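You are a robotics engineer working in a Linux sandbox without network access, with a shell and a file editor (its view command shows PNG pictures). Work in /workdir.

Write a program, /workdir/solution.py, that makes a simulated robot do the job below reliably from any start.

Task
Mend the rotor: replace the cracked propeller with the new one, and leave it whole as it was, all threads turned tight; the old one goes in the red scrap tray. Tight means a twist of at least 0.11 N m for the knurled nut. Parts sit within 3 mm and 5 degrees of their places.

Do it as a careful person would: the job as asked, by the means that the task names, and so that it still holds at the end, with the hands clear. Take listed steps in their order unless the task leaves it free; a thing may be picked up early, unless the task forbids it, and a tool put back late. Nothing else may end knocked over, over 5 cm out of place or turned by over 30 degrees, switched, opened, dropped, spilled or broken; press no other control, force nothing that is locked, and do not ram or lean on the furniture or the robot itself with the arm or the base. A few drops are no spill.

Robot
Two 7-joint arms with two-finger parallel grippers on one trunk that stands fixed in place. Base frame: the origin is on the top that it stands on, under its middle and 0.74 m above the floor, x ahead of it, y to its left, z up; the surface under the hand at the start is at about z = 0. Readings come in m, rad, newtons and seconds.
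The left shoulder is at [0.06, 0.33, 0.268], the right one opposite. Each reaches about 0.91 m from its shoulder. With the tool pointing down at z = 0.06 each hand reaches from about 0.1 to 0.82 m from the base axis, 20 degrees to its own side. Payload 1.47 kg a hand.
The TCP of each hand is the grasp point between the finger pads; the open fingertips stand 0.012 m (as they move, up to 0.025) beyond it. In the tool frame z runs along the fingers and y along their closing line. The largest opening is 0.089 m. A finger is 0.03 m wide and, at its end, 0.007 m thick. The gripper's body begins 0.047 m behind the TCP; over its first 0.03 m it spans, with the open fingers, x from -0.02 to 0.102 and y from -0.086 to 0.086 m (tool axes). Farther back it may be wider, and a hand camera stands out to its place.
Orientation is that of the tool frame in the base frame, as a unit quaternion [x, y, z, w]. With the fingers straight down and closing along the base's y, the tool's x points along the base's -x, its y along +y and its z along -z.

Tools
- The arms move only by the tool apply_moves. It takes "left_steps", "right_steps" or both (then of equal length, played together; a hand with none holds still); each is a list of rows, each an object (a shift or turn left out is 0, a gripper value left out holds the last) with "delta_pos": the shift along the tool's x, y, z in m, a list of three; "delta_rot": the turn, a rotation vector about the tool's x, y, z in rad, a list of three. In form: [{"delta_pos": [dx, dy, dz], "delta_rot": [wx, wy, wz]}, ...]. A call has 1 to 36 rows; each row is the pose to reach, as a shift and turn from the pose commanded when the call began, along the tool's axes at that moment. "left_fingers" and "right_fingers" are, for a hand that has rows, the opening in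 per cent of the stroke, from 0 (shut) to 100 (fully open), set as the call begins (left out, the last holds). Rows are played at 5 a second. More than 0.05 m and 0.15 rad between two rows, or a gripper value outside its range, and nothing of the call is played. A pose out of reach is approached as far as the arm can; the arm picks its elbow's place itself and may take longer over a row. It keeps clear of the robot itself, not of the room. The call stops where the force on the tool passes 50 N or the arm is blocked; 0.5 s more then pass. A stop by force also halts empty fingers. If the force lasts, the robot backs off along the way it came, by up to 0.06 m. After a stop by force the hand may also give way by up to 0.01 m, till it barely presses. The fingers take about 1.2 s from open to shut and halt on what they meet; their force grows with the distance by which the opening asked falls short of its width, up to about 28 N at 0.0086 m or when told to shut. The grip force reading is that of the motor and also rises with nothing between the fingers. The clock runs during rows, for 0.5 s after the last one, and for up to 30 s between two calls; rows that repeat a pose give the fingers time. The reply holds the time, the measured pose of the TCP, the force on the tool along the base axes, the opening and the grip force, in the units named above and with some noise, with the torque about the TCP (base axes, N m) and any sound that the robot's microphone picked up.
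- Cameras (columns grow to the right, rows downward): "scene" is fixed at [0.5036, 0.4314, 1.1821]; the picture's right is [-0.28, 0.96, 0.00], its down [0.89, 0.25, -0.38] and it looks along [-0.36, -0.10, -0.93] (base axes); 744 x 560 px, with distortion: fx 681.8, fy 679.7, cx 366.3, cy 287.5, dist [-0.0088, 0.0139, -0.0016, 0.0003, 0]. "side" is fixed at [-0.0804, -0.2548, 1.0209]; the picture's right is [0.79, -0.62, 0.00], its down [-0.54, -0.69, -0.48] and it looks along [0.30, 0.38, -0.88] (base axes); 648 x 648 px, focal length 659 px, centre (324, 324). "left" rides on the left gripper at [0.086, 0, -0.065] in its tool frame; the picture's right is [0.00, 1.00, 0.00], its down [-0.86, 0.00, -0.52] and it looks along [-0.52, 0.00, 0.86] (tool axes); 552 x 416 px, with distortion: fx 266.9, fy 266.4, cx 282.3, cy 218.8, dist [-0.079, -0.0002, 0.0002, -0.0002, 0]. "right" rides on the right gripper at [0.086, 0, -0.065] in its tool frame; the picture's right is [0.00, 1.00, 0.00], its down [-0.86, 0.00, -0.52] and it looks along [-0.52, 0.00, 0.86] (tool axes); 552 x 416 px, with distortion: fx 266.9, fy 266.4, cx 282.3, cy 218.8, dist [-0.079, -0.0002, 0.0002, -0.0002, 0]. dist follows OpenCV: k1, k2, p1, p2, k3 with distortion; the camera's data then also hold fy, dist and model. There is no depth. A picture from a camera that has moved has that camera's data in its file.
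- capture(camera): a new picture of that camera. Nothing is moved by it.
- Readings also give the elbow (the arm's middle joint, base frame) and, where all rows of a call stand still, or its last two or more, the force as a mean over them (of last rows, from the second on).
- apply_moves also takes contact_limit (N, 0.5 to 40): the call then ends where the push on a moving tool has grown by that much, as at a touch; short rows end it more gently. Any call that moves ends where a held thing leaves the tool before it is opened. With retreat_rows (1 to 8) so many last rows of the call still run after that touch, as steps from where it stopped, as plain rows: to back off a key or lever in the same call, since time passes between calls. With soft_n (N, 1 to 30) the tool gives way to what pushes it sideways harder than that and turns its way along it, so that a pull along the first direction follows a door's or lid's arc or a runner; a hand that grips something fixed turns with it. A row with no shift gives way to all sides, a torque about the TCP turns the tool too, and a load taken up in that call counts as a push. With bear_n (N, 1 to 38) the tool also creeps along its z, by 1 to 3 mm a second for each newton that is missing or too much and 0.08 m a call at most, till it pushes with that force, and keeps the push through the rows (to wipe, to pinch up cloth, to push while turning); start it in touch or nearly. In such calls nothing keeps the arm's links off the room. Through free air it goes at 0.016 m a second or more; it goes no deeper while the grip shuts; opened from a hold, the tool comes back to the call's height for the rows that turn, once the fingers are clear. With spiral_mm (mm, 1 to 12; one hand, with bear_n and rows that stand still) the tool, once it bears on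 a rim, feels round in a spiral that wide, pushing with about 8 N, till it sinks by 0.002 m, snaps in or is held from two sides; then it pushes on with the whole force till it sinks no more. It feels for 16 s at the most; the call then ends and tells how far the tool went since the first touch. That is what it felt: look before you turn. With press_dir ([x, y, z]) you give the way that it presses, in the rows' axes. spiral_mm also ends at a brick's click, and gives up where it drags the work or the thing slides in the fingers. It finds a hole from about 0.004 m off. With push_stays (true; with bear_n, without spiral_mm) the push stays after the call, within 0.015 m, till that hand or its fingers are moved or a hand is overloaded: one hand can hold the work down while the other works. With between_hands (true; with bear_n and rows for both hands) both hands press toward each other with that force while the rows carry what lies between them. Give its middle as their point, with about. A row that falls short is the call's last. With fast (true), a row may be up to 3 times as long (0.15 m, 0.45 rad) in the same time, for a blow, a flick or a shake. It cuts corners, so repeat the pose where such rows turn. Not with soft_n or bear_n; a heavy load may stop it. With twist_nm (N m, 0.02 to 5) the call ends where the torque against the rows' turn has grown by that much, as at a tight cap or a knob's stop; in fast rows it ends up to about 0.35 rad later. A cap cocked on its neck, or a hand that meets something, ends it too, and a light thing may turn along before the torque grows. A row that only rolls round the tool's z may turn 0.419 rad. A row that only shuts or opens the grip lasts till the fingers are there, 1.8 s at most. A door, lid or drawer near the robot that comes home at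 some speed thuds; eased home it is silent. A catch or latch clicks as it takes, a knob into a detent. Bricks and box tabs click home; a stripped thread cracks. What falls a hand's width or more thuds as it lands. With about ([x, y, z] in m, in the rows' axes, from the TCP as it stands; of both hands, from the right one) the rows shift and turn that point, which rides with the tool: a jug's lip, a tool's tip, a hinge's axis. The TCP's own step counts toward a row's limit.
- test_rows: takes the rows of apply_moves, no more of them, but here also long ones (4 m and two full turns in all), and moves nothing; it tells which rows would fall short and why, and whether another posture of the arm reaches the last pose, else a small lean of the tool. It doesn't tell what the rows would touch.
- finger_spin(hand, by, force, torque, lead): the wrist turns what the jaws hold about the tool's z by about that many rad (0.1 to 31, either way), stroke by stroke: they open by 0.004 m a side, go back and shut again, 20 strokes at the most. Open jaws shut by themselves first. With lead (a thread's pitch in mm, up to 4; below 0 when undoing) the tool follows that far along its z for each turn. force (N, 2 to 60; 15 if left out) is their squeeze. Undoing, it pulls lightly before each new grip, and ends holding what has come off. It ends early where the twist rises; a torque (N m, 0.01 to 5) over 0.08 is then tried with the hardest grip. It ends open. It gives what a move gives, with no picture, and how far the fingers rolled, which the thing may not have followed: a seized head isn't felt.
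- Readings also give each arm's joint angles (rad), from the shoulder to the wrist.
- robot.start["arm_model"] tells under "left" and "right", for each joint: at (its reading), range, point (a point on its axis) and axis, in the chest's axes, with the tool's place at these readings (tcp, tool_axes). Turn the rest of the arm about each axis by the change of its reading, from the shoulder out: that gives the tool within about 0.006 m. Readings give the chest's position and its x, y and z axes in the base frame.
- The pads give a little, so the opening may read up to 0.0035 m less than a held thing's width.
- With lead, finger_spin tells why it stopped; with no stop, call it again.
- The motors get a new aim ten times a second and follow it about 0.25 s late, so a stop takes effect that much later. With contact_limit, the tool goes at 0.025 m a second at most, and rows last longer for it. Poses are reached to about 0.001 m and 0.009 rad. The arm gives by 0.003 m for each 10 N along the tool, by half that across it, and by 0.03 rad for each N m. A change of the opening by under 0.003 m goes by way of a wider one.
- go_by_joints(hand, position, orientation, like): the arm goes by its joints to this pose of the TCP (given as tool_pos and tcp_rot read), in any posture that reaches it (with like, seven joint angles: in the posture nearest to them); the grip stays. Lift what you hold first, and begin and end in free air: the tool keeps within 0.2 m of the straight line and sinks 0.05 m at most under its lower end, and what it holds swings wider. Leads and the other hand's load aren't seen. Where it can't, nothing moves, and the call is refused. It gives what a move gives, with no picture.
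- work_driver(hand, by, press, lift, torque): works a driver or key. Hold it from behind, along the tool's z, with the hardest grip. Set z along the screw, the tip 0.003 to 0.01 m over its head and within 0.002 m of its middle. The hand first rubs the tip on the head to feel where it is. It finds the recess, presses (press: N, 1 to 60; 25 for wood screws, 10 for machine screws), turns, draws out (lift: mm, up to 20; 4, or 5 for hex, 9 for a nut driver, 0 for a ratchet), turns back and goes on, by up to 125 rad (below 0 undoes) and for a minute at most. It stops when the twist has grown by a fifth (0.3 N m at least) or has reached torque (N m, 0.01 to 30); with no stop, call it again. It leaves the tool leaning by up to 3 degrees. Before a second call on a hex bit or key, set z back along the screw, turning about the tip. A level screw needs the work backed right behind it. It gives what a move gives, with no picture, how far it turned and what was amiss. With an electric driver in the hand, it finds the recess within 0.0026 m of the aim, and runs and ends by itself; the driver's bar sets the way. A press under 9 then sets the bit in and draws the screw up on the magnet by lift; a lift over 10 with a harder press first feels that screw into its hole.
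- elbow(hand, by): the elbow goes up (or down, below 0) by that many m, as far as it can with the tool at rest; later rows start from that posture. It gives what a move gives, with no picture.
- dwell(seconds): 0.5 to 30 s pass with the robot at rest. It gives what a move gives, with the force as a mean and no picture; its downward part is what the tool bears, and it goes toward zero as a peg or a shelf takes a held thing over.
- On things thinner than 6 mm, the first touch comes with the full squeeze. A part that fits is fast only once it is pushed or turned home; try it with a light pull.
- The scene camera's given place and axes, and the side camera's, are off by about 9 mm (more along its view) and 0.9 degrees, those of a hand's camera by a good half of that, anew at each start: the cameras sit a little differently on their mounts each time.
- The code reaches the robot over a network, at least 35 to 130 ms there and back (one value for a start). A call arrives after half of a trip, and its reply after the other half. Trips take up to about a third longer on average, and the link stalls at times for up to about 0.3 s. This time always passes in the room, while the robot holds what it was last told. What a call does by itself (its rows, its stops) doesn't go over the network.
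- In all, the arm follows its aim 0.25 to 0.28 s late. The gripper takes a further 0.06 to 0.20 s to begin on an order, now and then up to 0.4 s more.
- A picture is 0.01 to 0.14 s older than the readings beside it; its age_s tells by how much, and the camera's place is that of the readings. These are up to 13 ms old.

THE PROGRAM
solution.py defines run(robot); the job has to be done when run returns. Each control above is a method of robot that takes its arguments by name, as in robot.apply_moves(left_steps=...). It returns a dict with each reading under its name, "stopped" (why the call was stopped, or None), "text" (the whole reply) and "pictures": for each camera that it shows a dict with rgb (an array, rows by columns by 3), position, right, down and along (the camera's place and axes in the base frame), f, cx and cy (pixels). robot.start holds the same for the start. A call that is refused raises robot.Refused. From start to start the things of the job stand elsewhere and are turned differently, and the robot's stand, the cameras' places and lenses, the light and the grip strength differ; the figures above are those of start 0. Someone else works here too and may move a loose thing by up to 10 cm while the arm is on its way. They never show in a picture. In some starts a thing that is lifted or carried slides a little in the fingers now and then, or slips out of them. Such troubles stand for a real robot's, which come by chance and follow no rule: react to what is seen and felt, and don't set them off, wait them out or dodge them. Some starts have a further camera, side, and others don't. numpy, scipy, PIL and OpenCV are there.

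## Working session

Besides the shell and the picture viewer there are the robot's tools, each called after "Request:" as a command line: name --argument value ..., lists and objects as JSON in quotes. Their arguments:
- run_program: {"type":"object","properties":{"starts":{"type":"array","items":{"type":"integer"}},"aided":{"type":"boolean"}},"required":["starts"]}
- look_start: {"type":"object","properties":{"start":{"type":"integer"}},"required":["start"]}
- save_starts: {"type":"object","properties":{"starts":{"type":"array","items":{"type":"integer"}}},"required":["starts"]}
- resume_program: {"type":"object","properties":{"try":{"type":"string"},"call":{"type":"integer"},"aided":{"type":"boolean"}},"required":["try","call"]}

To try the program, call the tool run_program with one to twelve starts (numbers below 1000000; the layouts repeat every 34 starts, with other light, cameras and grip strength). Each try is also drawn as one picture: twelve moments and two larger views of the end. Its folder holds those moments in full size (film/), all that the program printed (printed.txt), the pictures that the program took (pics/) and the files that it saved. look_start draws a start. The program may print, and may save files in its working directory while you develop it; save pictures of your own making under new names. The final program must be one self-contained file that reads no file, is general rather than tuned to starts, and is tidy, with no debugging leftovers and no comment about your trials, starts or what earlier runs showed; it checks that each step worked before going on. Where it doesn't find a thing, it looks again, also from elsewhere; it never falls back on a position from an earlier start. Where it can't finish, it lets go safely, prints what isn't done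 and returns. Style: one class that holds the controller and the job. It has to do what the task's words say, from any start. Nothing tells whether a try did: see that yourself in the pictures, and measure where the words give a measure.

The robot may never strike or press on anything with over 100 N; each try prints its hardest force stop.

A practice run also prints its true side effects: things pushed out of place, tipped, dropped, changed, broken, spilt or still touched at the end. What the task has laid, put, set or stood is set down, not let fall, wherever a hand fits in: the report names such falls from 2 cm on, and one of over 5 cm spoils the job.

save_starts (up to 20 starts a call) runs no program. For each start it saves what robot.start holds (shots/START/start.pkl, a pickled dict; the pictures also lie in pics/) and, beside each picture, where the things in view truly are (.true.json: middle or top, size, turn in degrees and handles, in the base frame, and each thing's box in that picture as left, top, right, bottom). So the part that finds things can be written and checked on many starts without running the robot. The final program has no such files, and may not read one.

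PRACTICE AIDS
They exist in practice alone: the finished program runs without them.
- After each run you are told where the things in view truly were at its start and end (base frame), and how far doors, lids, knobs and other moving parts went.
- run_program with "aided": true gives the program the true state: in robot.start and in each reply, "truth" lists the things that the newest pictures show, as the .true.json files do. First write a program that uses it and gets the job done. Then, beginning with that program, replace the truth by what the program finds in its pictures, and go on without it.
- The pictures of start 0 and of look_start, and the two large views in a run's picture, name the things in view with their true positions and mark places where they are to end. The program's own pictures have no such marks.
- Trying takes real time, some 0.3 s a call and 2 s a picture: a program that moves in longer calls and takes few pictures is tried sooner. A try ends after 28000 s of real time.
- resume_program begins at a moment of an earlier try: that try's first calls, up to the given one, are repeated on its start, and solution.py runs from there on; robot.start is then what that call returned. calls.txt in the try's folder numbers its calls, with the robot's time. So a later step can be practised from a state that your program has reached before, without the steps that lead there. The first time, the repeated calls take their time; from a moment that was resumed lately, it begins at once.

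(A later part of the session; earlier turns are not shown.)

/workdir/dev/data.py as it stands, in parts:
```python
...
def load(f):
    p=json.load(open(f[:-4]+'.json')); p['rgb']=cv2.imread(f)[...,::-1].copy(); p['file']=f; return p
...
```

```bash
cd /workdir && ls src dev | head -120; grep -n "def " solution.py
```

```text
dev:
__pycache__
bare_040_start8_7.npy
base.py
br.sh
data.py
e1.py
e10.py
e11.py
e12.py
e13.py
e14.py
e15.py
e16.py
e17.py
e18.py
e19.py
e2.py
e20.py
e21.py
e22.py
e23.py
e3.py
e4.py
e5.py
e6.py
e7.py
e8.py
e9.py
ed.py
ends070_0.png
ends070_1.png
exp.sh
eye.py
eye2.py
eye3.py
final_062.py
final_069.py
holes3.py
holes4.py
last.sh
lay.py
log.txt
m1.py
m2.py
m3.py
m4.py
m5.py
m6.py
m7.py
m8.py
mkbare.py
runlog.py
s1.py
s2.py
s3.py
s4.py
sheet.py
src_v1
src_v2
src_v3
src_v4
src_v5
src_v6
t1.py
t2.py
t3.py
t4.py
v1.py
v10.py
v11.py
v12.py
v2.py
v3.py
v4.py
v5.py
v6.py
v7.py
v8.py
v9.py
why.sh
x1.py
x2.py
x3.py
x4.py
x5.py
x_flip.py
x_spin.py
x_tight.py
xbase.py

src:
a_head.py
b_vision.py
build.sh
c_motion.py
d_job.py
harness.py
69:def unit(angle):
73:def bearing(vector):
77:def wrap(angle, period=2 * np.pi):
81:def distance(a, b):
85:def apart(a, b):
90:def shifted(place, along, across=0.0):
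96:def within(points, place, length, width):
103:def grid(middle, reach, cell):
109:def disc(radius, cell):
113:def ring(radius, cell):
117:def on_map(layer, points):
123:def pointing_down(heading, lean=0.0):
131:    def __init__(self, robot):
165:    def eye_offset(self, hand):
171:    def look(self, camera=None):
181:    def develop(camera, picture):
209:    def project(self, view, points, z, mount=None):
223:    def from_above(self, view, layer, points, z, unseen=0.0):
228:    def agreed(self, views, layer, points, z):
235:    def spot(self, views, name, middle, reach, floor=0.0):
271:    def spot_nut(self, views, name, middle, reach):
295:    def hollow_side(self, views, place):
306:    def stripe(self, view, place):
314:    def near_known(self, points, *without):
318:    def outline(self, view, part, guess, floor):
340:    def holes(self, view, middle, reach, z):
354:    def hole_pair(self, view, guess, z, slack, hub=False):
368:    def measure(self, view, name, guess, floor=0.0, slack=0.02):
381:    def spot_rotor(self, view):
396:    def calibrate(self, find, guess, z, offsets, heights, noise):
412:        def misses(values):
430:    def chart(self, view):
435:    def heights(self, *without):
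454:    def cable(self):
457:    def drawn_out(self, place):
467:    def room(taken, poses, discs):
475:    def footprint(part):
481:    def clearance(self, poses, name=None, gapes=None):
494:    def reach_margin(self, hand, points, z=LOW):
510:    def access(self, hand, points):
517:    def free_places(self, name, hands):
545:    def room_to_turn(self, poses, name):
550:    def tipping_poses(self, name):
570:    def measured(self, hand):
574:    def tcp(self):
577:    def opening(self):
580:    def pose_at(self, point, z, heading):
585:    def pose(self, z=None, heading=None):
594:    def frame(self, pose):
597:    def rows(self, poses):
604:    def line(start, end, step, turn):
609:    def possible(self, corners):
620:    def play(self, poses, opening=None, **options):
644:    def holds(self, name):
651:    def lose(self, name, what):
658:    def place_at(pose, name):
662:    def move(self, pose, hold=0, **options):
681:    def roll(self, pose, wait=0, **options):
686:    def fingers(self, opening):
689:    def tip(self, lean):
695:    def feel(self, z, force):
699:    def rise(self, z=LOW):
713:    def routes(self, goal):
738:    def approach(self, poses):
750:    def follow(self, corners):
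761:    def raise_elbow(self):
768:    def go_by_joints(self, joints):
785:    def rest(self):
797:    def use(self, hand):
806:    def fixed_views(self):
809:    def look_round(self):
819:    def survey(self):
848:    def face_rotor(self):
853:    def look_over(self, point):
865:    def look_for(self, name, point):
873:    def search(self, name):
886:    def see_below(self, name):
905:    def gauge_rotor(self):
916:        def find(view):
923:    def gauge_pair(self, place, z):
928:    def gauge_studs(self):
937:    def grips(self, name, place, floor=0.0):
951:    def grip_offset(self, name):
954:    def over(self, place, name, height):
961:    def descend(self, z):
971:    def grasp(self, name, floor):
980:    def pull(self, height, force):
988:    def release(self):
992:    def hand_for(self, place, hand):
996:    def bearer(self, name):
1000:    def pick_up(self, name):
1029:    def draw_out(self, place):
1036:    def lower(self, floor):
1047:    def set_down(self, lean=0.0):
1057:    def park(self):
1068:    def take(self, name):
1083:    def flip(self, name):
1122:    def retrieve(self, name):
1138:    def locate(self, name):
1161:    def gapes(part, place, poses):
1168:    def gropes(self, name, place, floor, part):
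1184:    def grope(self, name):
1202:    def wipe(self, point, shift, floor):
1212:    def wipe_base(self):
1219:    def draw_from_wall(self, place, tray):
1227:    def turn_over(self, name):
1237:    def squeeze(self, heading, z):
1247:    def stand_up(self, name):
1263:    def tip_over(self, name, heading, station):
1285:    def stud(self, name):
1288:    def lift_off(self, name):
1306:    def reach_nut(self, name):
1319:    def spin(self, by, force, torque):
1326:    def grip_nut(self, name):
1336:    def nut_is_fast(self):
1340:    def straddle(self, name):
1351:    def unscrew(self, name):
1371:    def sight_load(self):
1383:    def line_up(self, target, top):
1399:    def fit(self, name):
1407:        def is_home():
1420:    def leave_mounted(self):
1428:    def start_thread(self, name, least, most):
1440:    def screw_on(self, name):
1463:    def tighten(self, name):
1473:    def take_off(self, name):
1482:    def make_room(self):
1487:    def scrap(self):
1511:    def persist(self, step, *arguments):
1523:    def stripping(self, propeller):
1526:    def building(self):
1532:    def steps(self):
1542:    def let_go(self):
1555:    def run(self):
1578:def run(robot):
```

```bash
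cd /workdir && sed -n 1,130p solution.py
```

```text
"""Replace the cracked propeller of a rotor and lay the old one in the scrap tray.

A place is (x, y, yaw) in the base frame. The hands point straight down, and lean only to right
a fallen part, so a pose is (x, y, z, heading), the heading being the way from the TCP to the
hand's camera. The spinner covers two nuts, which hold the plate and the propeller on two studs.
"""
from contextlib import suppress
from itertools import permutations, product
from operator import itemgetter
from types import SimpleNamespace as Record

import cv2
import numpy as np
from scipy.optimize import least_squares
from scipy.spatial.transform import Rotation

# grip: TCP height over the part's underside; span: its width between the fingers;
# gape: the opening that goes round it; turn: heading less yaw (None for a round part);
# seat: height of its underside on the rotor; waist: height of its outline's middle;
# approaches: the headings, from the rotor's front, in which it may be gripped on the rotor.
PROPELLER = Record(length=0.34, width=0.028, height=0.013, colour='slim', waist=0.007,
                   grip=0.0267, span=0.026, gape=0.044, turn=0.0, seat=0.042,
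                   approaches=(np.pi / 2, -np.pi / 2))
PLATE = Record(length=0.064, width=0.024, height=0.008, colour='blue', waist=0.004,
               grip=0.0217, span=0.064, gape=0.08, turn=np.pi / 2, seat=0.055, approaches=(0.0,))
NUT = Record(length=0.022, width=0.022, height=0.019, colour='slim', waist=0.011,
             grip=0.033, span=0.022, gape=0.04, turn=None, seat=0.0635)
SPINNER = Record(length=0.074, width=0.074, height=0.055, colour='yellow', waist=0.016,
                 grip=0.066, span=0.024, gape=0.054, turn=None, seat=0.064, approaches=(0.09,))
BOWL = Record(grip=0.045, gape=0.089, turn=0.0)          # the spinner as it lies on its back
TRAY = Record(length=0.37, width=0.1, height=0.03, colour='red', waist=0.015,
              turn=0.0, floor=0.004, wall=0.004)
NEW, OLD, NUTS = 'new propeller', 'cracked propeller', ('first nut', 'second nut')
PARTS = {NEW: PROPELLER, OLD: PROPELLER, 'plate': PLATE, NUTS[0]: NUT, NUTS[1]: NUT,
         'spinner': SPINNER, 'tray': TRAY}

# To tip a part over: the hand's first lean, its height between the grips, the height of the
# part's middle, and where that is held in the hand's axes. The last lean is the same for all.
TIPPING = {'spinner': (-0.55, 0.11, 0.04, (0.0, 0.0, 0.0)),
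           **dict.fromkeys(NUTS, (-0.21, 0.06, NUT.waist, (-0.006, 0.0, 0.021)))}
FAR_LEAN = 1.05

STUD_OFFSET, STUD_TOP, PIN_TOP = 0.022, 0.0703, 0.0745
CABLE = (0.29, 0.036, 0.045)                             # length, width, height, across the blades
BASE_HEIGHT = 0.008                                      # of the plate that the motor stands on
ROTOR_SHAPE = ((0.12, 0.12, BASE_HEIGHT), (0.07, 0.07, 0.042), (0.34, 0.036, 0.056), (0.07, 0.05, 0.09))
NUT_GRIP = 0.102                                         # TCP height that clears the centre pin
NUT_GAPE = 0.0303                                        # opening that clears the other nut
THREAD = 6 * 2 * np.pi                                   # from a nut's first bite to its seat
TIGHT = (0.16, 0.16, 0.16, 0.145, 0.13)                  # N m to try; 0.11 is asked for
FLOORS = 0.015 * np.arange(6)                            # heights on which a fallen part may lie
SLIDE = 0.014                                            # how far a load can slide down unlost

MAST = np.zeros(2)                                       # where the trunk stands on the bench
ARM = 0.65                                               # from the shoulder to the wrist
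WRIST = 0.22                                             # from the wrist to the TCP
EYE_AHEAD, EYE_ABOVE = 0.086, 0.065                      # from the TCP to the hand's camera
STROKE = 0.089                                           # widest opening
FINGER = 0.03                                            # width of a finger
PAD_GIVE = 0.0008                                        # how much narrower a gripped part reads
LOW, HIGH, TALL = 0.17, 0.32, 0.27                       # travel heights; height of clutter
MEETING = (0.4, 0.0, 0.46)                               # where the hands pass a propeller
MAP_MIDDLE, MAP_REACH, MAP_CELL = np.array([0.3, 0.0]), 1.0, 0.005
PARKED = (0.5, -0.6, -1.6, 1.5, 0.0, 1.3, 0.0)           # joints: leaning away behind the bench
UPRIGHT = (0.9, -0.3, 0.0, 0.9, 0.0, 0.7, 0.0)           # joints: straight up over its own base
TRIES = 8


def unit(angle):
    return np.stack([np.cos(angle), np.sin(angle)], axis=-1)


def bearing(vector):
    return np.arctan2(vector[..., 1], vector[..., 0])


def wrap(angle, period=2 * np.pi):
    return (angle + period / 2) % period - period / 2


def distance(a, b):
    return np.linalg.norm(np.asarray(a)[..., :2] - np.asarray(b)[..., :2], axis=-1)


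def apart(a, b):
    """How far apart two poses are, a turn counting as a shift of the hand's rim."""
    return np.linalg.norm((a - b) * [1, 1, 1, 0.15], axis=-1)


def shifted(place, along, across=0.0):
    """The place moved along and across its own yaw."""
    return np.array([*(place[:2] + along * unit(place[2]) + across * unit(place[2] + np.pi / 2)),
                     place[2]])


def within(points, place, length, width):
    """Which points lie in the rectangle at the place."""
    offset = points - place[:2]
    return ((np.abs(offset @ unit(place[2])) <= length / 2)
            & (np.abs(offset @ unit(place[2] + np.pi / 2)) <= width / 2))


def grid(middle, reach, cell):
    """Points of a square grid, indexed by x and then by y."""
    steps = np.arange(-round(reach / cell), round(reach / cell) + 1) * cell
    return np.stack(np.meshgrid(middle[0] + steps, middle[1] + steps, indexing='ij'), axis=-1)


def disc(radius, cell):
    return (distance(grid((0, 0), radius, cell), (0, 0)) <= radius + cell / 4).astype(np.uint8)


def ring(radius, cell):
    return disc(radius, cell) & (distance(grid((0, 0), radius, cell), (0, 0)) > 0.87 * radius)


def on_map(layer, points):
    """The values of a map of the bench at points."""
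    cells = np.clip(np.rint((points - MAP_MIDDLE + MAP_REACH) / MAP_CELL).astype(int), 0, len(layer) - 1)
    return layer[cells[..., 0], cells[..., 1]]


def pointing_down(heading, lean=0.0):
    """The tool's axes; a lean raises the side on which the camera is."""
    return Rotation.from_euler('ZYX', [heading, -lean, np.pi]).as_matrix()


class RotorRepair:
    """Sees, moves one arm at a time and does the job."""
```

```bash
cd /workdir && sed -n 428,805p solution.py
```

```text
    # Room on the bench

    def chart(self, view):
        """Note as empty the space through which the view shows the bench or the tray."""
        for z, empty in self.empty.items():
            empty |= self.from_above(view, 'ground', self.cells, z) > 0.5

    def heights(self, *without):
        """A map of the heights of all things but those; space never seen empty counts as tall."""
        unknown = ~np.all(list(self.empty.values()), axis=0)
        clutter = cv2.morphologyEx(unknown.astype(np.uint8), cv2.MORPH_OPEN, disc(0.03, MAP_CELL))
        heights = TALL * clutter * (self.cells[..., 0] > 0.16) * (distance(self.cells, self.rotor) > 0.12)
        boxes = [(self.rotor, *box) for box in ROTOR_SHAPE] + [(self.cable(), *CABLE)]
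        if 'spinner' in self.mounted:
            boxes.append((self.rotor, SPINNER.length, SPINNER.width, SPINNER.seat + SPINNER.height))
        boxes += [(place, PARTS[name].length, PARTS[name].width, PARTS[name].height)
                  for name, place in self.places.items() if name not in without]
        if NEW in self.places and NEW not in without:
            way_out = self.drawn_out(self.places[NEW])
            boxes.append((way_out, PROPELLER.length, PROPELLER.width, PROPELLER.height))
        for place, length, width, height in boxes:
            heights = np.maximum(heights, height * within(self.cells, place, length, width))
        for column in (MAST, *self.base.values()):
            heights[distance(self.cells, column) < 0.055] = 1.0
        return heights

    def cable(self):
        return self.rotor + [0, 0, np.pi / 2]

    def drawn_out(self, place):
        """A propeller's place, moved lengthwise till it no longer lies under the rotor's cable."""
        blades = np.linspace(-0.5, 0.5, 35)[:, None] * PROPELLER.length * unit(place[2])
        for step in sorted(range(-20, 21), key=abs):
            moved = shifted(place, 0.01 * step)
            if not within(moved[:2] + blades, self.cable(), CABLE[0] + 0.03, CABLE[1] + 0.02).any():
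                return moved
        return place

    @staticmethod
    def room(taken, poses, discs):
        """The least distance from discs (x, y, radius in the hand's axes) to the taken cells."""
        free = cv2.distanceTransform((~taken).astype(np.uint8), cv2.DIST_L2, 5) * MAP_CELL
        ahead, aside = unit(poses[..., 3]), unit(poses[..., 3] + np.pi / 2)
        return np.min([on_map(free, poses[..., :2] + x * ahead + np.expand_dims(y, -1) * aside) - radius
                       for x, y, radius in discs], axis=0)

    @staticmethod
    def footprint(part):
        """Discs that cover a gripped part."""
        reach = (part.length - part.width) / 2
        return [(*(along * unit(part.turn or 0.0)), part.width / 2 + 0.002)
                for along in np.linspace(-reach, reach, 1 + int(reach / 0.01))]

    def clearance(self, poses, name=None, gapes=None):
        """The free distance round the hand at poses of one height: with a part in it, or open round that."""
        name = name or self.load
        part, heights, z = PARTS.get(name), self.heights(name), poses[..., 2].min()
        side = (gapes if gapes is not None else part.gape if part else self.opening()) / 2
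        levels = [(-0.025, [(0, side + 0.004, 0.016), (0, -side - 0.004, 0.016)]),
                  (0.005, [(0, side + 0.015, 0.018), (0, -side - 0.015, 0.018)]),
                  (0.047, [(0, 0, 0.045), (0, 0.058, 0.028), (0, -0.058, 0.028), (0.085, 0, 0.028)])]
        if part and gapes is None:
            levels.append((-part.grip, self.footprint(part)))
        return np.min([self.room(heights > max(z + bottom - 0.006, 0), poses, discs)
                       for bottom, discs in levels], axis=0)

    def reach_margin(self, hand, points, z=LOW):
        """How far points lie inside the hand's working ring and clear of the robot's columns.

        The arm farther from the rotor stands by the end of the bench, where a wall may be.
        It works stretched out, so that its elbow never swings back behind its shoulder.
        """
        base = self.base[hand]
        arm = np.asarray(points)[..., :2] - base
        reach = np.linalg.norm(arm, axis=-1)
        least = 0.2 if hand == self.inner else 0.35 + 0.3 * np.clip(z - LOW, 0, HIGH - LOW)
        margins = [reach - least, 0.065 + np.sqrt(ARM ** 2 - z ** 2) - reach]
        for column in (MAST, *(self.base[other] for other in self.base if other != hand)):
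            share = np.clip(arm @ (column - base) / (reach ** 2 + 1e-9), 0, 1)
            margins.append(distance(base + share[..., None] * arm, column) - 0.11)
        return np.min(margins, axis=0)

    def access(self, hand, points):
        """The reach margin down at the bench, where the forearm has to clear tall things too."""
        inward = bearing(self.base[hand] - points[..., :2])
        poses = np.stack([points[..., 0], points[..., 1], np.zeros_like(inward), inward], axis=-1)
        return np.minimum(self.reach_margin(hand, points),
                          self.room(self.heights() == TALL, poses, [(0.09, 0, 0.045), (0.16, 0, 0.045)]))

    def free_places(self, name, hands):
        """Places where a part can be set down and picked up again by the hands, best first."""
        part = PARTS[name]
        points = self.cells[::4, ::4].reshape(-1, 2)
        points = points[np.all([self.access(hand, points) > 0.025 for hand in hands], axis=0)
                        & (distance(points, self.rotor) < 0.55)]
        headings = self.front + np.arange(24) * np.pi / 12
        poses = np.array([[(*point, part.grip, heading) for heading in headings] for point in points])
        taken = (self.heights(name) > 0) | ~self.empty[0.0]
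        gap = np.minimum(self.room(taken, poses, self.footprint(part)) - 0.02, self.clearance(poses, name))
        score = np.full(gap.shape, 0.028)
        for hand in hands:
            roll = wrap(poses[..., 3] - bearing(poses[..., :2] - self.base[hand]))
            usable = np.where(np.abs(roll) < 2.5, gap, -1)
            if part.turn is not None:
                usable = np.maximum(usable, np.roll(usable, 12, axis=1))
            score = np.minimum(score, usable)
        score = np.where(score > 0, 20 * score - distance(poses, self.rotor) - 0.1 * (poses[..., 0] < 0.15)
                         - 0.02 * np.abs(wrap(headings - self.front)), -np.inf)
        places = []
        while len(places) < 5 and np.isfinite(score.max()):
            pose = poses[np.unravel_index(np.argmax(score), score.shape)]
            places.append(self.place_at(pose, name))
            score[distance(poses, pose) < 0.035] = -np.inf
        if not places:
            raise RuntimeError(f'there is no room on the bench for the {name}')
        return places

    def room_to_turn(self, poses, name):
        """The hand's clearance in a quarter turn to the left, and in one to the right."""
        return np.min([[self.clearance(poses + [0, 0, 0, side * turn], name) for side in (1, -1)]
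                       for turn in (0, 0.8, 1.6)], axis=0)

    def tipping_poses(self, name):
        """Poses on the open bench at which the hand can turn and can lie far back, best first."""
        points, base = self.cells[::4, ::4].reshape(-1, 2), self.base[self.hand]
        points = points[self.access(self.hand, points) > 0.03]
        poses = np.array([(*point, NUT.grip, bearing(point - base) + turn)
                          for point, turn in product(points, np.linspace(-1.2, 1.2, 7))])
        wrists = poses[:, :2] - WRIST * unit(poses[:, 3])
        poses = poses[(distance(wrists, base) > 0.31) & (self.reach_margin(self.hand, wrists) > -0.04)]
        heights = self.heights(name)
        lying = poses + np.pad(0.015 * unit(poses[:, 3]), ((0, 0), (0, 2)))
        discs = [(0, 0, 0.06), (0.09, 0, 0.04)] if name == 'spinner' else [(0, 0, 0.035)]
        gap = np.min([self.room((heights > 0) | ~self.empty[0.0], lying, discs),
                      self.room(heights > 0.02, poses, [(-0.06, 0, 0.075)]),
                      self.room(heights > 0.06, poses, [(-0.15, 0, 0.055), (-WRIST, 0, 0.04)]),
                      self.room_to_turn(lying, name).max(axis=0)], axis=0)
        order = np.argsort(distance(poses, self.rotor) - 20 * np.minimum(gap, 0.035))
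        return poses[order[gap[order] > 0][:5]]

    # The working arm

    def measured(self, hand):
        return (np.array(self.state[f'{hand}_tool_pos']),
                Rotation.from_quat(self.state[f'{hand}_tcp_rot']).as_matrix())

    def tcp(self):
        return np.array(self.state[f'{self.hand}_tool_pos'])

    def opening(self):
        return self.state[f'{self.hand}_opening']

    def pose_at(self, point, z, heading):
        """A pose whose heading is unwound to within the wrist's range."""
        azimuth = bearing(np.asarray(point)[:2] - self.base[self.hand])
        return np.array([*point[:2], z, azimuth + wrap(heading - azimuth)])

    def pose(self, z=None, heading=None):
        """The commanded pose, or that pose at another height or heading."""
        position, axes = self.aim[self.hand]
        roll = self.state[f'{self.hand}_joint angles'][6] * (1 if self.hand == 'left' else -1)
        rough = bearing(position[:2] - self.base[self.hand]) + roll
        if heading is None:
            heading = rough + wrap(bearing(axes[:, 1]) + np.pi / 2 - rough)
        return np.array([*position[:2], position[2] if z is None else z, heading])

    def frame(self, pose):
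        return pose[:3].copy(), pointing_down(pose[3], self.lean[self.hand])

    def rows(self, poses):
        origin, axes = self.aim[self.hand]
        return [{'delta_pos': (axes.T @ (position - origin)).tolist(),
                 'delta_rot': Rotation.from_matrix(axes.T @ turned).as_rotvec().tolist()}
                for position, turned in map(self.frame, poses)]

    @staticmethod
    def line(start, end, step, turn):
        """Evenly spaced poses after the start, up to the end."""
        count = np.ceil(max(1, np.linalg.norm(end[:3] - start[:3]) / step, abs(end[3] - start[3]) / turn))
        return list(np.linspace(start, end, int(count) + 1)[1:])

    def possible(self, corners):
        """Whether the arm can pass through the poses one after the other."""
        start = self.pose()
        roll = corners[-1][3] - bearing(corners[-1][:2] - self.base[self.hand])
        if abs(roll) > 2.9 or abs(corners[-1][3] - start[3]) > 2 * np.pi:
            return False
        poses = [pose for leg in zip([start, *corners], corners) for pose in self.line(*leg, 0.3, 1.2)]
        rows = [{**row, 'delta_rot': [0, 0, float(start[3] - pose[3])]}
                for row, pose in zip(self.rows(poses), poses)]
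        return 'every row is in reach' in self.robot.test_rows(**{f'{self.hand}_steps': rows})['text']

    def play(self, poses, opening=None, **options):
        """Play poses as one call; tell whether it ran to its end. Raises if the load is lost."""
        hand, start = self.hand, self.pose()
        if opening is not None:
            options[f'{hand}_fingers'] = min(100.0, 100 * opening / STROKE)
        self.state = self.robot.apply_moves(**{f'{hand}_steps': self.rows(poses)}, **options)
        text = self.state['text']
        self.sounds += [line for line in text.splitlines() if line.startswith('heard')]
        ended = not self.state['stopped'] and 'out of reach' not in text
        if 'bear_n' in options or not (ended or "on the row's line" in text):
            self.aim[hand] = self.measured(hand)
            self.trust[hand] = 10 if 'now the measured one' in text else 0
        else:
            path = np.linspace(start, poses[-1], 1000)
            pose = poses[-1] if ended else path[np.argmin(np.linalg.norm(path[:, :3] - self.tcp(), axis=1))]
            self.aim[hand] = self.frame(pose)
        if self.load and ('left the tool' in text or not self.holds(self.load)):
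            name, self.load = self.load, None
            if name not in self.mounted:
                self.places[name] = self.place_at(self.pose(), name)
            self.fingers(self.opening() + 0.008)         # they may have shut on a stud instead
            self.lose(name, 'slipped out of the fingers')
        return ended

    def holds(self, name):
        """Whether the shut fingers stand as far apart as a part is wide."""
        if name in self.astray:
            return self.opening() > 0.005
        excess = self.opening() - PARTS[name].span + PAD_GIVE
        return excess > -0.006 if self.load else abs(excess) < 0.004

    def lose(self, name, what):
        """Give up the present try, and have a loose part looked for afresh."""
        if name not in self.mounted:
            self.astray.add(name)
        raise RuntimeError(f'the {name} {what}')

    @staticmethod
    def place_at(pose, name):
        """The place of a part that is held at a pose."""
        return np.array([*pose[:2], pose[3] - (PARTS[name].turn or 0.0)])

    def move(self, pose, hold=0, **options):
        """Go straight to a pose through free air.

        Readings scatter round the commanded pose, which no reply tells, so after a touch
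        it is estimated anew as their running mean.
        """
        poses = self.line(self.pose(), pose, 0.03 if self.load else 0.04, 0.14) + [pose] * hold
        for first in range(0, len(poses), 20):
            if not self.play(poses[first:first + 20], **options):
                raise RuntimeError('the arm was stopped on its way')
        hand = self.hand
        if hold or self.trust[hand] == 0:
            self.trust[hand] = min(self.trust[hand] + 1, 10)
            share = 1 / self.trust[hand]
            (position, axes), (seen, seen_axes) = self.aim[hand], self.measured(hand)
            tilt = Rotation.from_matrix(axes.T @ seen_axes).as_rotvec()
            self.aim[hand] = (position + share * (seen - position),
                              axes @ Rotation.from_rotvec(share * tilt).as_matrix())

    def roll(self, pose, wait=0, **options):
        """Turn quickly about the hand's own axis to a pose; tell whether it got there."""
        start = self.pose()
        return self.play([start] * (1 + wait) + self.line(start, pose, 0.01, 0.39), **options)

    def fingers(self, opening):
        self.play([self.pose()] * 5, opening)

    def tip(self, lean):
        """Lean the hand about the line on which its fingers shut; moves then keep that lean."""
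        first = self.lean[self.hand]
        for self.lean[self.hand] in np.linspace(first, lean, 1 + int(np.ceil(abs(lean - first) / 0.13)))[1:]:
            self.move(self.pose())

    def feel(self, z, force):
        """Go slowly straight up or down to a height; tell whether a touch ended that."""
        return not self.play(self.line(self.pose(), self.pose(z), 0.0015, 1)[:36], contact_limit=force)

    def rise(self, z=LOW):
        """Go straight up; where the other arm is in the way, turn to the front and draw back."""
        if self.pose()[2] > z - 0.002:
            return
        at_rotor = self.rotor is not None and distance(self.pose(), self.rotor) < 0.05
        if at_rotor and not self.possible([self.pose(z)]):
            self.move(self.pose(heading=self.front))
        try:
            self.move(self.pose(z))
        except RuntimeError:
            if 'would meet' not in self.state['text']:
                raise
            self.move(self.pose(z) + [*(0.04 * unit(bearing(self.base[self.hand] - self.pose()[:2]))), 0, 0])

    def routes(self, goal):
        """A few ways to a pose, as lists of corner poses, the shortest and freest first."""
        start = self.pose()
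        vias = self.cells[::12, ::12].reshape(-1, 2)
        vias = vias[self.reach_margin(self.hand, vias) > 0]
        vias = [(start[:2] + goal[:2]) / 2, start[:2], goal[:2], *vias]
        first, last = start[3], goal[3]
        turns = ((first + last) / 2,) * 2, (first, first), (last, last), (first, last)
        ranked = []
        for out, back in product({start[2], max(start[2], HIGH)}, {goal[2], max(goal[2], HIGH)}):
            corners = np.array([[(*start[:2], out, first), (*via, out, arrive), (*via, back, leave),
                                 (*goal[:2], back, last)] for via, (arrive, leave) in product(vias, turns)])
            costs = np.full(len(corners), 3.0 * (out - start[2] + back - goal[2]))
            for leg in range(3):
                poses = np.linspace(corners[:, leg], corners[:, leg + 1], 15, axis=1)
                roll = np.abs(poses[..., 3] - bearing(poses[..., :2] - self.base[self.hand]))
                lack = (np.maximum(0.035 - self.clearance(poses), 0) + np.maximum(roll - 2.85, 0)
                        + np.maximum(-self.reach_margin(self.hand, poses, poses[..., 2]), 0))
                costs += apart(poses[:, 0], poses[:, -1]) * (1 + ((lack / 0.005) ** 2).mean(axis=1))
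            for _ in range(2):
                best = np.argmin(costs)
                ranked.append((costs[best], list(corners[best])))
                costs[distance(corners[:, 1], corners[best, 1]) < 0.05] = np.inf
        return [corners for _, corners in sorted(ranked, key=itemgetter(0))]

    def approach(self, poses):
        """Travel to just over the first of the poses that the arm can take, and give that pose."""
        self.rise()
        self.tip(0.0)
        for pose in poses:
            over = np.array([*pose[:2], max(pose[2], LOW), pose[3]])
            for corners in [[]] if apart(over, self.pose()) < 0.03 else self.routes(over):
                if self.possible([*corners, over, pose]):
                    self.follow([*corners, over])
                    return pose
        raise RuntimeError(f'the {self.hand} arm cannot get to where it is needed')

    def follow(self, corners):
        """Go through corner poses in stages, with the elbow kept up."""
        for corner, after in zip(corners, [*corners[1:], None]):
            here = self.pose()
            if after is None or apart(here, corner) + apart(corner, after) - apart(here, after) > 1e-4:
                stages = self.line(here, corner, 0.2, 1.0)
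                for stage in stages:
                    if distance(stage, self.base[self.hand]) < 0.58:
                        self.raise_elbow()
                    self.move(stage, hold=2 * (after is None and stage is stages[-1]))

    def raise_elbow(self):
        """Turns of the hand swing the elbow out sideways, and folding the arm then swings it wider."""
        base = self.base[self.hand]
        aside = unit(bearing(self.tcp()[:2] - base) + np.pi / 2)
        if abs((self.state[f'{self.hand}_elbow'][:2] - base) @ aside) > 0.04:
            self.state = self.robot.elbow(hand=self.hand, by=0.2)

    def go_by_joints(self, joints):
        model = self.robot.start['arm_model'][self.hand]
        turn, shift = np.eye(3), np.zeros(3)
        for angle, zero, point, axis in zip(joints, model['at'], model['point'], model['axis']):
            pivot, step = turn @ point + shift, Rotation.from_rotvec(turn @ axis * (angle - zero)).as_matrix()
            turn, shift = step @ turn, step @ (shift - pivot) + pivot
        chest = np.array(self.robot.start['chest axes']).T
        position = chest @ (turn @ model['tcp'] + shift) + self.robot.start['chest position']
        axes = chest @ turn @ np.array(model['tool_axes']).T
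        self.state = self.robot.go_by_joints(
            hand=self.hand, position=position.tolist(), like=list(joints),
            orientation=Rotation.from_matrix(axes).as_quat().tolist())
        if self.state['stopped']:
            self.aim[self.hand] = self.measured(self.hand)
            raise RuntimeError(f'the {self.hand} arm was stopped on its way')
        self.aim[self.hand] = (position, axes)

    def rest(self):
        """Put the working arm out of the other's way."""
        hand = self.hand
        if hand == self.fitter:
            azimuth = 0.25 if hand == 'right' else -0.25
            point = self.base[hand] + 0.48 * unit(azimuth)
            self.approach([self.pose_at(point, 0.4, azimuth + turn) for turn in (0, 1.5, -1.5)])
        else:
            pose, joints = self.home[hand]
            self.approach([pose])
            self.go_by_joints(PARKED if hand == self.inner else UPRIGHT)

    def use(self, hand):
        if hand != self.hand:
            self.rest()
            self.hand = hand
            if hand == self.helper:
                self.go_by_joints(self.home[hand][1])

    # Finding things
```

```bash
cd /workdir && awk '$2>770 && $2<900' runs/070_start2044/calls.txt | tr '\n' ';' | cut -c1-4000; echo; ls runs/070_start2044/pics | tr '\n' ' '
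```

```text
445 773.3 s apply_moves;446 775.3 s apply_moves;447 775.4 s test_rows;448 776.6 s apply_moves;449 778.8 s apply_moves;450 779.6 s test_rows;451 781.5 s apply_moves;452 783.2 s apply_moves;453 784.9 s apply_moves;454 786.8 s apply_moves;455 786.9 s capture;456 792.3 s apply_moves;457 792.3 s capture;458 793.6 s apply_moves;459 795.7 s apply_moves;460 796.8 s apply_moves;461 797.6 s apply_moves;462 798.5 s apply_moves;463 801.1 s apply_moves;464 804.3 s apply_moves;465 805.8 s apply_moves;466 807.8 s apply_moves;467 808.2 s test_rows;468 810.0 s apply_moves;469 812.1 s apply_moves;470 815.0 s apply_moves;471 815.1 s test_rows;472 819.4 s apply_moves;473 819.5 s capture;474 819.6 s test_rows;475 823.0 s apply_moves;476 823.0 s capture;477 823.1 s test_rows;478 826.5 s apply_moves;479 826.7 s capture;480 826.8 s test_rows;481 830.2 s apply_moves;482 830.2 s capture;483 831.4 s test_rows;484 833.5 s apply_moves;485 834.5 s apply_moves;486 837.1 s apply_moves;487 840.7 s go_by_joints;488 842.2 s apply_moves;489 842.8 s test_rows;490 842.9 s test_rows;491 842.9 s test_rows;492 844.3 s apply_moves;493 845.4 s elbow;494 846.8 s apply_moves;495 848.2 s apply_moves;496 849.6 s apply_moves;497 851.0 s apply_moves;498 852.3 s apply_moves;499 854.1 s apply_moves;500 855.7 s apply_moves;501 862.1 s apply_moves;502 863.3 s apply_moves;503 865.5 s apply_moves;504 870.0 s apply_moves;505 872.3 s apply_moves;506 873.2 s test_rows;507 874.7 s apply_moves;508 876.3 s apply_moves;509 878.3 s apply_moves;510 880.1 s apply_moves;511 881.8 s apply_moves;512 883.6 s apply_moves;513 885.6 s apply_moves;514 886.3 s apply_moves;515 887.1 s apply_moves;516 887.9 s apply_moves;517 888.7 s apply_moves;518 894.2 s apply_moves;519 898.1 s apply_moves;

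000_left.json 000_left.png 000_right.json 000_right.png 000_scene.json 000_scene.png 000_side.json 000_side.png 006_right.json 006_right.png 010_right.json 010_right.png 013_right.json 013_right.png 017_right.json 017_right.png 018_scene.json 018_scene.png 019_side.json 019_side.png 024_scene.json 024_scene.png 025_side.json 025_side.png 033_right.json 033_right.png 041_right.json 041_right.png 044_right.json 044_right.png 048_right.json 048_right.png 051_right.json 051_right.png 055_right.json 055_right.png 080_right.json 080_right.png 091_right.json 091_right.png 095_right.json 095_right.png 098_right.json 098_right.png 101_right.json 101_right.png 105_right.json 105_right.png 183_right.json 183_right.png 257_right.json 257_right.png 278_right.json 278_right.png 307_right.json 307_right.png 328_left.json 328_left.png 331_left.json 331_left.png 334_left.json 334_left.png 337_left.json 337_left.png 340_left.json 340_left.png 343_left.json 343_left.png 346_left.json 346_left.png 352_left.json 352_left.png 362_left.json 362_left.png 374_left.json 374_left.png 389_left.json 389_left.png 392_left.json 392_left.png 397_left.json 397_left.png 405_left.json 405_left.png 423_right.json 423_right.png 425_right.json 425_right.png 431_right.json 431_right.png 442_right.json 442_right.png 445_right.json 445_right.png 448_right.json 448_right.png 451_right.json 451_right.png 474_right.json 474_right.png 478_right.json 478_right.png 481_right.json 481_right.png 486_right.json 486_right.png 492_right.json 492_right.png 504_right.json 504_right.png 507_right.json 507_right.png 523_right.json 523_right.png 526_right.json 526_right.png 529_right.json 529_right.png 532_right.json 532_right.png 581_left.json 581_left.png 583_left.json 583_left.png 588_left.json 588_left.png 601_left.json 601_left.png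 619_right.json 619_right.png 621_right.json 621_right.png 627_right.json 627_right.png 633_right.json 633_right.png 646_right.json 646_right.png 648_right.json 648_right.png 653_right.json 653_right.png 666_right.json 666_right.png 719_right.json 719_right.png 721_right.json 721_right.png 726_right.json 726_right.png 735_right.json 735_right.png 818_right.json 818_right.png 820_right.json 820_right.png 
```

```bash
cd /workdir && python3 -c "
from PIL import Image, ImageDraw
import json,glob
d='runs/070_start2044/pics/'
names=['486_right','492_right','504_right','507_right','523_right','526_right','529_right','532_right','581_left','583_left','588_left','601_left','619_right','621_right','627_right','633_right']
sh=Image.new('RGB',(552*4,416*4))
for j,n in enumerate(names):
    im=Image.open(d+n+'.png').convert('RGB'); ImageDraw.Draw(im).text((5,5),n,fill=(255,255,0))
    sh.paste(im,((j%4)*552,(j//4)*416))
    m=json.load(open(d+n+'.json')); print(n,[round(x,3) for x in m['position']], {k:v for k,v in m.items() if k in('t','time')})
sh.save('dev/leaf2044.png')
"; grep capture runs/070_start2044/calls.txt | awk '$2>640 && $2<1000' | tr '\n' ';'; sed -n 996,1160p solution.py
```

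```text
486_right [0.236, 0.039, 0.093] {}
492_right [0.247, 0.387, 0.18] {}
504_right [0.645, -0.013, 0.235] {}
507_right [0.64, -0.012, 0.131] {}
523_right [0.479, 0.047, 0.386] {}
526_right [0.577, 0.117, 0.387] {}
529_right [0.649, 0.017, 0.387] {}
532_right [0.549, -0.052, 0.387] {}
581_left [0.466, 0.614, 0.236] {}
583_left [0.473, 0.614, 0.129] {}
588_left [0.476, 0.613, 0.086] {}
601_left [0.283, 0.142, 0.128] {}
619_right [0.285, 0.146, 0.235] {}
621_right [0.283, 0.144, 0.127] {}
627_right [0.282, 0.145, 0.087] {}
633_right [0.33, 0.301, 0.174] {}
377 652.8 s capture;379 658.0 s capture;385 665.7 s capture;395 681.4 s capture;398 685.0 s capture;401 688.5 s capture;404 692.1 s capture;426 738.3 s capture;430 742.7 s capture;432 747.9 s capture;437 754.6 s capture;443 764.6 s capture;455 786.9 s capture;457 792.3 s capture;473 819.5 s capture;476 823.0 s capture;479 826.7 s capture;482 830.2 s capture;529 907.6 s capture;531 913.1 s capture;536 919.8 s capture;548 943.4 s capture;566 968.2 s capture;568 973.6 s capture;573 980.4 s capture;579 989.8 s capture;    def bearer(self, name):
        """The hand that takes a part to where it is to end."""
        return self.hand_for(self.places['tray'], self.fitter) if name == OLD else self.fitter

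    def pick_up(self, name):
        """Pick a part up from the bench, with its bearer if that reaches."""
        part = PARTS[name]
        for _ in range(3):
            self.use(self.hand_for(self.places[name], self.bearer(name)))
            self.rise()
            self.fingers(part.gape)
            pose = self.approach(self.grips(name, self.places[name]))
            place = self.see_below(name)
            if apart(self.over(place, name, pose[2]), pose) < 0.025:
                break
        else:
            raise RuntimeError(f'the {name} does not stay in one place')
        if self.hand not in self.mount and part is PROPELLER:
            with suppress(RuntimeError):                 # a cramped hand makes do with a rough sight
                place = self.places[name] = self.gauge_pair(place, part.height)
            self.move(self.pose(heading=pose[3]))
        self.move(self.over(place, name, part.height + 0.055), hold=2, contact_limit=5)
        if distance(self.see_below(name), place) > 0.012:
            raise RuntimeError(f'the {name} has moved')
        self.move(self.over(self.places[name], name, part.height + 0.055), hold=2)
        if self.descend(part.grip):
            self.lose(name, 'is hemmed in')
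        self.grasp(name, 0.0)
        self.ahead = self.sight_load()[0]
        if part is PROPELLER:
            self.draw_out(self.places[name])
        self.rise()

    def draw_out(self, place):
        """Slide a gripped propeller lengthwise from under the rotor's cable, if it lies there."""
        shift = self.drawn_out(place)[:2] - place[:2]
        if shift.any():
            self.move(self.pose() + [0, 0, 0.003, 0])
            self.move(self.pose() + [*shift, 0, 0], contact_limit=5)

    def lower(self, floor):
        """Lower the load till it touches; tell whether that was at the floor. A fallen part hangs anyhow."""
        z, fallen = floor + self.lift, self.load in self.astray
        if self.play(self.line(self.pose(), self.pose(z + SLIDE), 0.03, 1), contact_limit=4):
            landed = self.feel(z - 0.035, 3) or fallen and self.feel(floor, 3)
        else:
            landed = fallen
        if not landed:
            self.rise()
        return landed

    def set_down(self, lean=0.0):
        """Set the load down on the bench under the hand."""
        name, pose = self.load, self.pose()
        self.tip(lean)
        if not self.lower(0.0):
            self.empty[0.0][distance(self.cells, pose) < 0.03] = False
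            raise RuntimeError(f'the {name} did not come to rest on the bench')
        self.release()
        self.places[name] = self.place_at(pose, name)

    def park(self):
        """Set the load down on the open bench, within its bearer's reach, and see that it lies there."""
        name = self.load
        places = self.free_places(name, {self.hand, self.bearer(name)})
        self.approach([pose for place in places for pose in self.grips(name, place)[:2]])
        self.set_down()
        self.move(self.pose(PARTS[name].height + 0.055), hold=2)
        if name not in self.astray:
            self.see_below(name)
        self.rise()

    def take(self, name):
        """Get a part from the bench into its bearer's hand; the other hand helps if need be."""
        if name in self.astray:
            self.retrieve(name)
        for _ in range(6):
            if not self.load:
                self.pick_up(name)
            if self.hand != self.bearer(name):
                self.park()
            elif name == NEW and np.mean(self.stripes[-2:]) < 0.38:
                self.flip(name)
            else:
                return
        raise RuntimeError(f'the {name} stays out of reach or upside down')

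    def flip(self, name):
        """Turn the gripped propeller over: the hands lie level and face each other, and it changes hands.

        Only the inner arm slides in and out, as the other has the end of the bench behind it.
        """
        giver, taker = self.fitter, self.helper
        across = np.sign(self.base[taker][1])
        back = np.sign(self.base[self.inner][1]) * np.array([0, 0.16, 0, 0])
        poses = {giver: np.array([*MEETING, across * np.pi / 2]) + 0.4 * back}
        poses[taker] = poses[giver] + [0, across * (2 * self.lift - PROPELLER.height - 0.002),
                                       np.copysign(FINGER + 0.004, self.hub_offset), -across * np.pi]
        poses[self.inner] += back
        self.approach([poses[giver]])
        self.tip(np.pi / 2)
        self.hand, self.load = taker, None
        try:
            self.go_by_joints(self.home[taker][1])
            self.fingers(SPINNER.gape)
            self.approach([poses[taker]])
            self.tip(np.pi / 2)
            self.hand = self.inner
            self.move(self.pose() - back, hold=2, contact_limit=5)
            self.hand = taker
            self.fingers(0)
        finally:
            self.hand = taker
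            holder, other = (taker, giver) if self.holds(name) else (giver, taker)
            self.hand = other
            self.fingers(SPINNER.gape)
            self.hand = self.inner
            if self.lean[self.inner]:
                self.move(np.array([*poses[self.inner][:3], self.pose()[3]]))
            self.hand = other
            self.rest()
            self.hand, self.load = holder, name
        self.tip(0.0)

    # Parts that have gone astray

    def retrieve(self, name):
        """Fetch a fallen part and lay it on the open bench, the right way up."""
        self.grope(name)
        part, width = PARTS[name], self.opening()
        unsteady = part is PLATE or part is SPINNER and width < part.span - 0.004
        if part is NUT:
            self.stand_up(name)
        elif part is SPINNER and width > part.gape:
            self.turn_over(name)
        elif unsteady and len(stations := self.tipping_poses(name)):
            self.approach(stations)
            self.set_down(0.5)                           # aslant, so that it cannot stay on end
        else:
            self.park()
        self.astray.remove(name)

    def locate(self, name):
        """The place and the floor of a fallen part, and how it is to be gripped."""
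        part, last, tray = PARTS[name], self.places[name], self.places['tray']
        if part is NUT and not self.misses and distance(last, self.stud(name)) < 0.005:
            return last, PIN_TOP, part                   # it may have dropped back on its stud
        if part is NUT and distance(last, self.rotor) < 0.25 and self.look_for(name, last)[0] < 0.6:
            self.wipe_base()
        place, floor = self.search(name)
        self.use(self.hand_for(place, self.hand))
        if distance(place, self.rotor) < 0.035:
            return place, max(floor - FLOORS[1], part.seat), part
        in_line = within(place[:2], self.rotor, PROPELLER.length, 0.036)
        if {OLD, NEW} & self.mounted and in_line and floor < 0.03:
            raise RuntimeError(f'the {name} lies under a blade')
        lengthwise = abs(wrap(place[2] - tray[2], np.pi)) < 0.3
        if name == OLD and distance(tray, place) < TRAY.width / 2 and lengthwise:
            place = self.draw_from_wall(place, tray)
        if part is SPINNER and (way := self.hollow_side(self.look_over(place), place)) is not None:
            place = self.places[name] = np.array([*place[:2], bearing(-way)])
            part = BOWL
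        return place, max(floor - FLOORS[1], 0.0), part

    @staticmethod
```

View /workdir/dev/leaf2044.png

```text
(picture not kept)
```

```bash
cd /workdir && cat > dev/leaf.py <<'E'
import json, numpy as np, cv2
d='runs/070_start2044/pics/'
def ray(n,px,z=0.002):
    m=json.load(open(d+n+'.json'))
    K=np.array([[m['f'],0,m['cx']],[0,m.get('fy',m['f']),m['cy']],[0,0,1]])
    u=cv2.undistortPoints(np.array([[px]],float),K,np.array(m.get('dist',[0]*5),float))[0,0]
    v=u[0]*np.array(m['right'])+u[1]*np.array(m['down'])+np.array(m['along']); p=np.array(m['position'])
    return (p+v*(z-p[2])/v[2])[:2].round(3)
print(json.load(open(d+'504_right.json')).keys())
print('plate 504',ray('504_right',(284,163)),'507',ray('507_right',(281,226)),'523',ray('523_right',(302,205)),'526',ray('526_right',(373,106)),'532',ray('532_right',(198,150)),'581',ray('581_left',(281,165)))
print('corner 504',ray('504_right',(307,229)),'507',ray('507_right',(316,310)),'523',ray('523_right',(337,105)),'526',ray('526_right',(260,69)),'529',ray('529_right',(234,150)),'532',ray('532_right',(301,176)),ray('532_right',(423,186)),ray('532_right',(283,345)))
print('581',ray('581_left',(347,76)),'583',ray('583_left',(396,106)),'588',ray('588_left',(443,135)), '492', ray('492_right',(398,324)))
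E
python3 dev/leaf.py; sed -n 992,996p solution.py; sed -n 1160,1202p solution.py; sed -n 131,165p solution.py;  sed -n 806,885p solution.py; cat dev/exp.sh; cat src/build.sh
```

```text
dict_keys(['position', 'right', 'down', 'along', 'f', 'cx', 'cy', 'fy', 'dist', 'model', 'age_s'])
plate 504 [0.602 0.056] 507 [0.6  0.06] 523 [0.686 0.045] 526 [0.692 0.049] 532 [0.689 0.041] 581 [0.382 0.62 ]
corner 504 [0.545 0.106] 507 [0.542 0.109] 523 [0.541 0.113] 526 [0.547 0.115] 529 [0.549 0.107] 532 [0.545 0.106] [0.353 0.152] [0.639 0.532]
581 [0.453 0.564] 583 [0.453 0.563] 588 [0.453 0.563] 492 [0.37 0.15]
    def hand_for(self, place, hand):
        """That hand, unless a place is beyond its reach and less so for the other."""
        return max(self.base, key=lambda each: (min(self.access(each, place), 0), each == hand))

    def bearer(self, name):
    @staticmethod
    def gapes(part, place, poses):
        """The openings that go round a fallen part; the plate can also be gripped across."""
        if part is NUT and poses[..., 2].min() > NUT_GRIP:
            return np.array(NUT_GAPE)
        across = (part is PLATE) & (np.abs(np.cos(poses[..., 3] - place[2])) > 0.7)
        return np.where(across, PROPELLER.gape, part.gape)

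    def gropes(self, name, place, floor, part):
        """Poses round a fallen part, first those that go down freely, last those that have missed it."""
        count = 12 if part.turn is None else 4 if part is PLATE else 2
        headings = place[2] + (part.turn or 0.0) + np.arange(count) * 2 * np.pi / count
        offsets = np.array([0, 0.008, -0.008, 0.015, -0.015]) * (2.5 if part is PROPELLER else 1)
        poses = np.array([self.pose_at(place[:2] - offset * unit(heading), floor + part.grip, heading)
                          for offset, heading in product(offsets, headings)])
        gapes = self.gapes(part, place, poses)
        gaps = [self.clearance(poses + [0, 0, up, 0], name, gapes) for up in (0, 0.012, 0.03)]
        cost = 0.0056 * (distance(poses, place) / offsets.max()) ** 2 - 0.1 * gapes
        cost -= np.minimum(gaps, 0.012).mean(axis=0)
        for miss in self.misses:
            alike = np.abs(wrap(poses[:, 3] - miss[3], np.pi)) < 0.6
            cost += 0.02 * (alike & (distance(poses, miss) < 0.006))
        return poses[np.argsort(cost + 0.0002 * np.abs(poses[:, 3] - self.pose()[3]))[:24]]

    def grope(self, name):
        """Find a fallen part, go down round it as far as a touch allows and lift it."""
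        place, floor, part = self.locate(name)
        self.rise()
        self.fingers(part.gape)
        pose = self.approach(self.gropes(name, place, floor, part))
        self.misses.append(pose)
        self.fingers(float(self.gapes(part, place, pose)))
        self.descend(pose[2] - 0.004)
        if name in NUTS and self.tcp()[2] > pose[2] + 0.01:
            raise RuntimeError(f'the {name} is hemmed in')
        self.grasp(name, floor - 0.012)
        if floor == PIN_TOP and self.nut_is_fast():
            self.leave_mounted()
            raise RuntimeError(f'the {name} has caught its thread')
        self.pull(0.03, 8)
        self.misses.clear()

    def wipe(self, point, shift, floor):
    def __init__(self, robot):
        self.robot = robot
        self.setbacks = (RuntimeError, robot.Refused)
        self.state = robot.start
        self.base = {hand: np.array(robot.start['arm_model'][hand]['point'][0][:2])
                     for hand in ('left', 'right')}
        self.aim = {hand: self.measured(hand) for hand in self.base}    # commanded TCP frames
        self.trust = dict.fromkeys(self.base, 10)        # how many readings each aim is worth
        self.eye = {hand: self.eye_offset(hand) for hand in self.base}
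        self.mount = {}                                  # corrections of the hand cameras
        self.home = {}                                   # joints to come back to from a rest
        self.hand = 'right'                              # the hand at work
        self.lean = dict.fromkeys(self.base, 0.0)        # how far each is tipped from straight down
        self.fitter = self.helper = None                 # the hand that mends, and the other
        self.inner = None                                # the arm that stands nearer the rotor
        self.rotor = None                                # its place; the yaw runs along the studs
        self.front = None                                # heading from the robot across the blades
        self.places = {}                                 # what lies on the bench, by name
        self.mounted = {OLD, 'plate', *NUTS, 'spinner'}  # what sits on the rotor
        self.astray = set()                              # what has fallen and may lie any way up
        self.misses = []                                 # grips that were tried on such a part
        self.rotor_grips = {}                            # the pose in which each part came off
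        self.hub_offset = 0.0                            # how far off its middle a hub is gripped
        self.load = None                                 # name of what the hand holds
        self.lift = 0.0                                  # TCP height over the load's underside
        self.ahead = 0.0                                 # how far the load's middle is from the TCP
        self.turned = dict.fromkeys(NUTS, 0.0)           # how far each nut has been screwed on
        self.stripes = []                                # how clearly each look showed the new one's top
        self.sounds = []
        self.cells = grid(MAP_MIDDLE, MAP_REACH, MAP_CELL)
        self.empty = {z: np.zeros(self.cells.shape[:2], bool) for z in (0.0, 0.06, 0.12)}

    # Pictures

    def eye_offset(self, hand):
    def fixed_views(self):
        return [self.look(camera) for camera in self.robot.start['pictures'] if camera not in self.base]

    def look_round(self):
        """Turn the raised hand on the spot and look to four sides."""
        azimuth = bearing(self.tcp() - [*self.base[self.hand], 0])
        views = []
        for turn in np.copysign(1, self.pose()[3] - azimuth) * np.array([2.35, 0.8, -0.8, -2.35]):
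            if self.possible([self.pose(heading=azimuth + turn)]):
                self.move(self.pose(heading=azimuth + turn), hold=2)
                views.append(self.look())
        return views

    def survey(self):
        """Find the rotor, share out the work, clear the helper away and find the other things."""
        views = [self.develop(*shot) for shot in self.robot.start['pictures'].items()]
        for view in views:
            self.chart(view)
        for self.hand, z in (('left', 0.42), ('right', 0.33)):
            self.rise(z)
            azimuth = bearing(self.tcp()[:2] - self.base[self.hand])
            self.move(self.pose(heading=azimuth + np.clip(self.pose()[3] - azimuth, -2.7, 2.7)))
            self.home[self.hand] = (self.pose(), self.state[f'{self.hand}_joint angles'])
        for self.hand in ('right', 'left'):
            views += self.look_round() + self.fixed_views()
            score, self.rotor = max((self.spot_rotor(view) for view in views), key=itemgetter(0))
            if score > 0.6:
                break
        else:
            raise RuntimeError('the rotor is not in sight')
        self.inner = min(self.base, key=lambda hand: distance(self.rotor, self.base[hand]))
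        right_fits = self.reach_margin('right', self.rotor) > -0.025
        self.fitter, self.helper = ('right', 'left') if right_fits else ('left', 'right')
        self.face_rotor()
        self.hand = self.helper
        self.use(self.fitter)
        views += self.fixed_views()
        for name in (NEW, 'tray'):
            found = [(*self.spot([view], name, self.rotor, 0.6), view.camera in self.base) for view in views]
            score, place, _ = max(found, key=lambda entry: entry[0] + 0.04 * entry[2])
            self.places[name] = place if score > 0.6 else self.search(name)[0]

    def face_rotor(self):
        across = self.rotor[2] + np.pi / 2
        outward = bearing(self.rotor[:2] - self.base[self.inner])
        self.front = outward + wrap(across - outward, np.pi)

    def look_over(self, point):
        """Views all round from over a point, or from as near to it as the hand works well."""
        base = self.base[self.hand]
        azimuth = bearing(point[:2] - base)
        stand = base + unit(azimuth) * np.clip(distance(point, base), 0.4, 0.62)
        with suppress(RuntimeError):
            self.rise()
            self.fingers(STROKE)
            self.approach([self.pose_at(stand, HIGH, azimuth + turn) for turn in (0, 1.5, -1.5)])
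            return self.look_round()
        return []

    def look_for(self, name, point):
        """The score, place and floor of a thing's likeliest sighting round a point."""
        views, found = self.look_over(point), [(0.0, None, None)]
        for floor in FLOORS if name in self.astray and name not in NUTS else [0.0]:
            score, place = self.spot(views, name, point, 0.25, floor) if views else (0.0, None)
            found.append((score - floor, place, floor))
        return max(found, key=itemgetter(0))

    def search(self, name):
        """Look for a thing where it was and round about; give its place and the floor that it lies on."""
        last, found = self.places.get(name, self.rotor)[:2], []
        for point in (last, *(last + 0.25 * unit(self.front + np.arange(4) * np.pi / 2))):
            found.append(self.look_for(name, point))
            if found[-1][0] > 0.6:
                self.places[name] = found[-1][1]
                break
        score, place, floor = max(found, key=itemgetter(0))
        if score < 0.35:
            raise RuntimeError(f'the {name} is not in sight')
        return place, floor

#!/bin/bash
# exp.sh run start stateNo file.py : build a resumed experiment; prints the call number
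cd /workdir; f=$(ls $PWD/runs/$1_start$2/state$3_*.pkl)
src/build.sh dev "TRIES=4; RESUME='$f'" >/dev/null; cat dev/xbase.py >> solution.py; [ -n "$4" ] && cat $4 >> solution.py; python3 -m py_compile solution.py; basename $f
#!/bin/bash
# build.sh final | dev [extra line]
cd /workdir/src
cat a_head.py b_vision.py c_motion.py d_job.py > ../solution.py
if [ "$1" != final ]; then cat harness.py >> ../solution.py; echo "$2" >> ../solution.py; fi
python3 -m py_compile ../solution.py && wc -l ../solution.py
```

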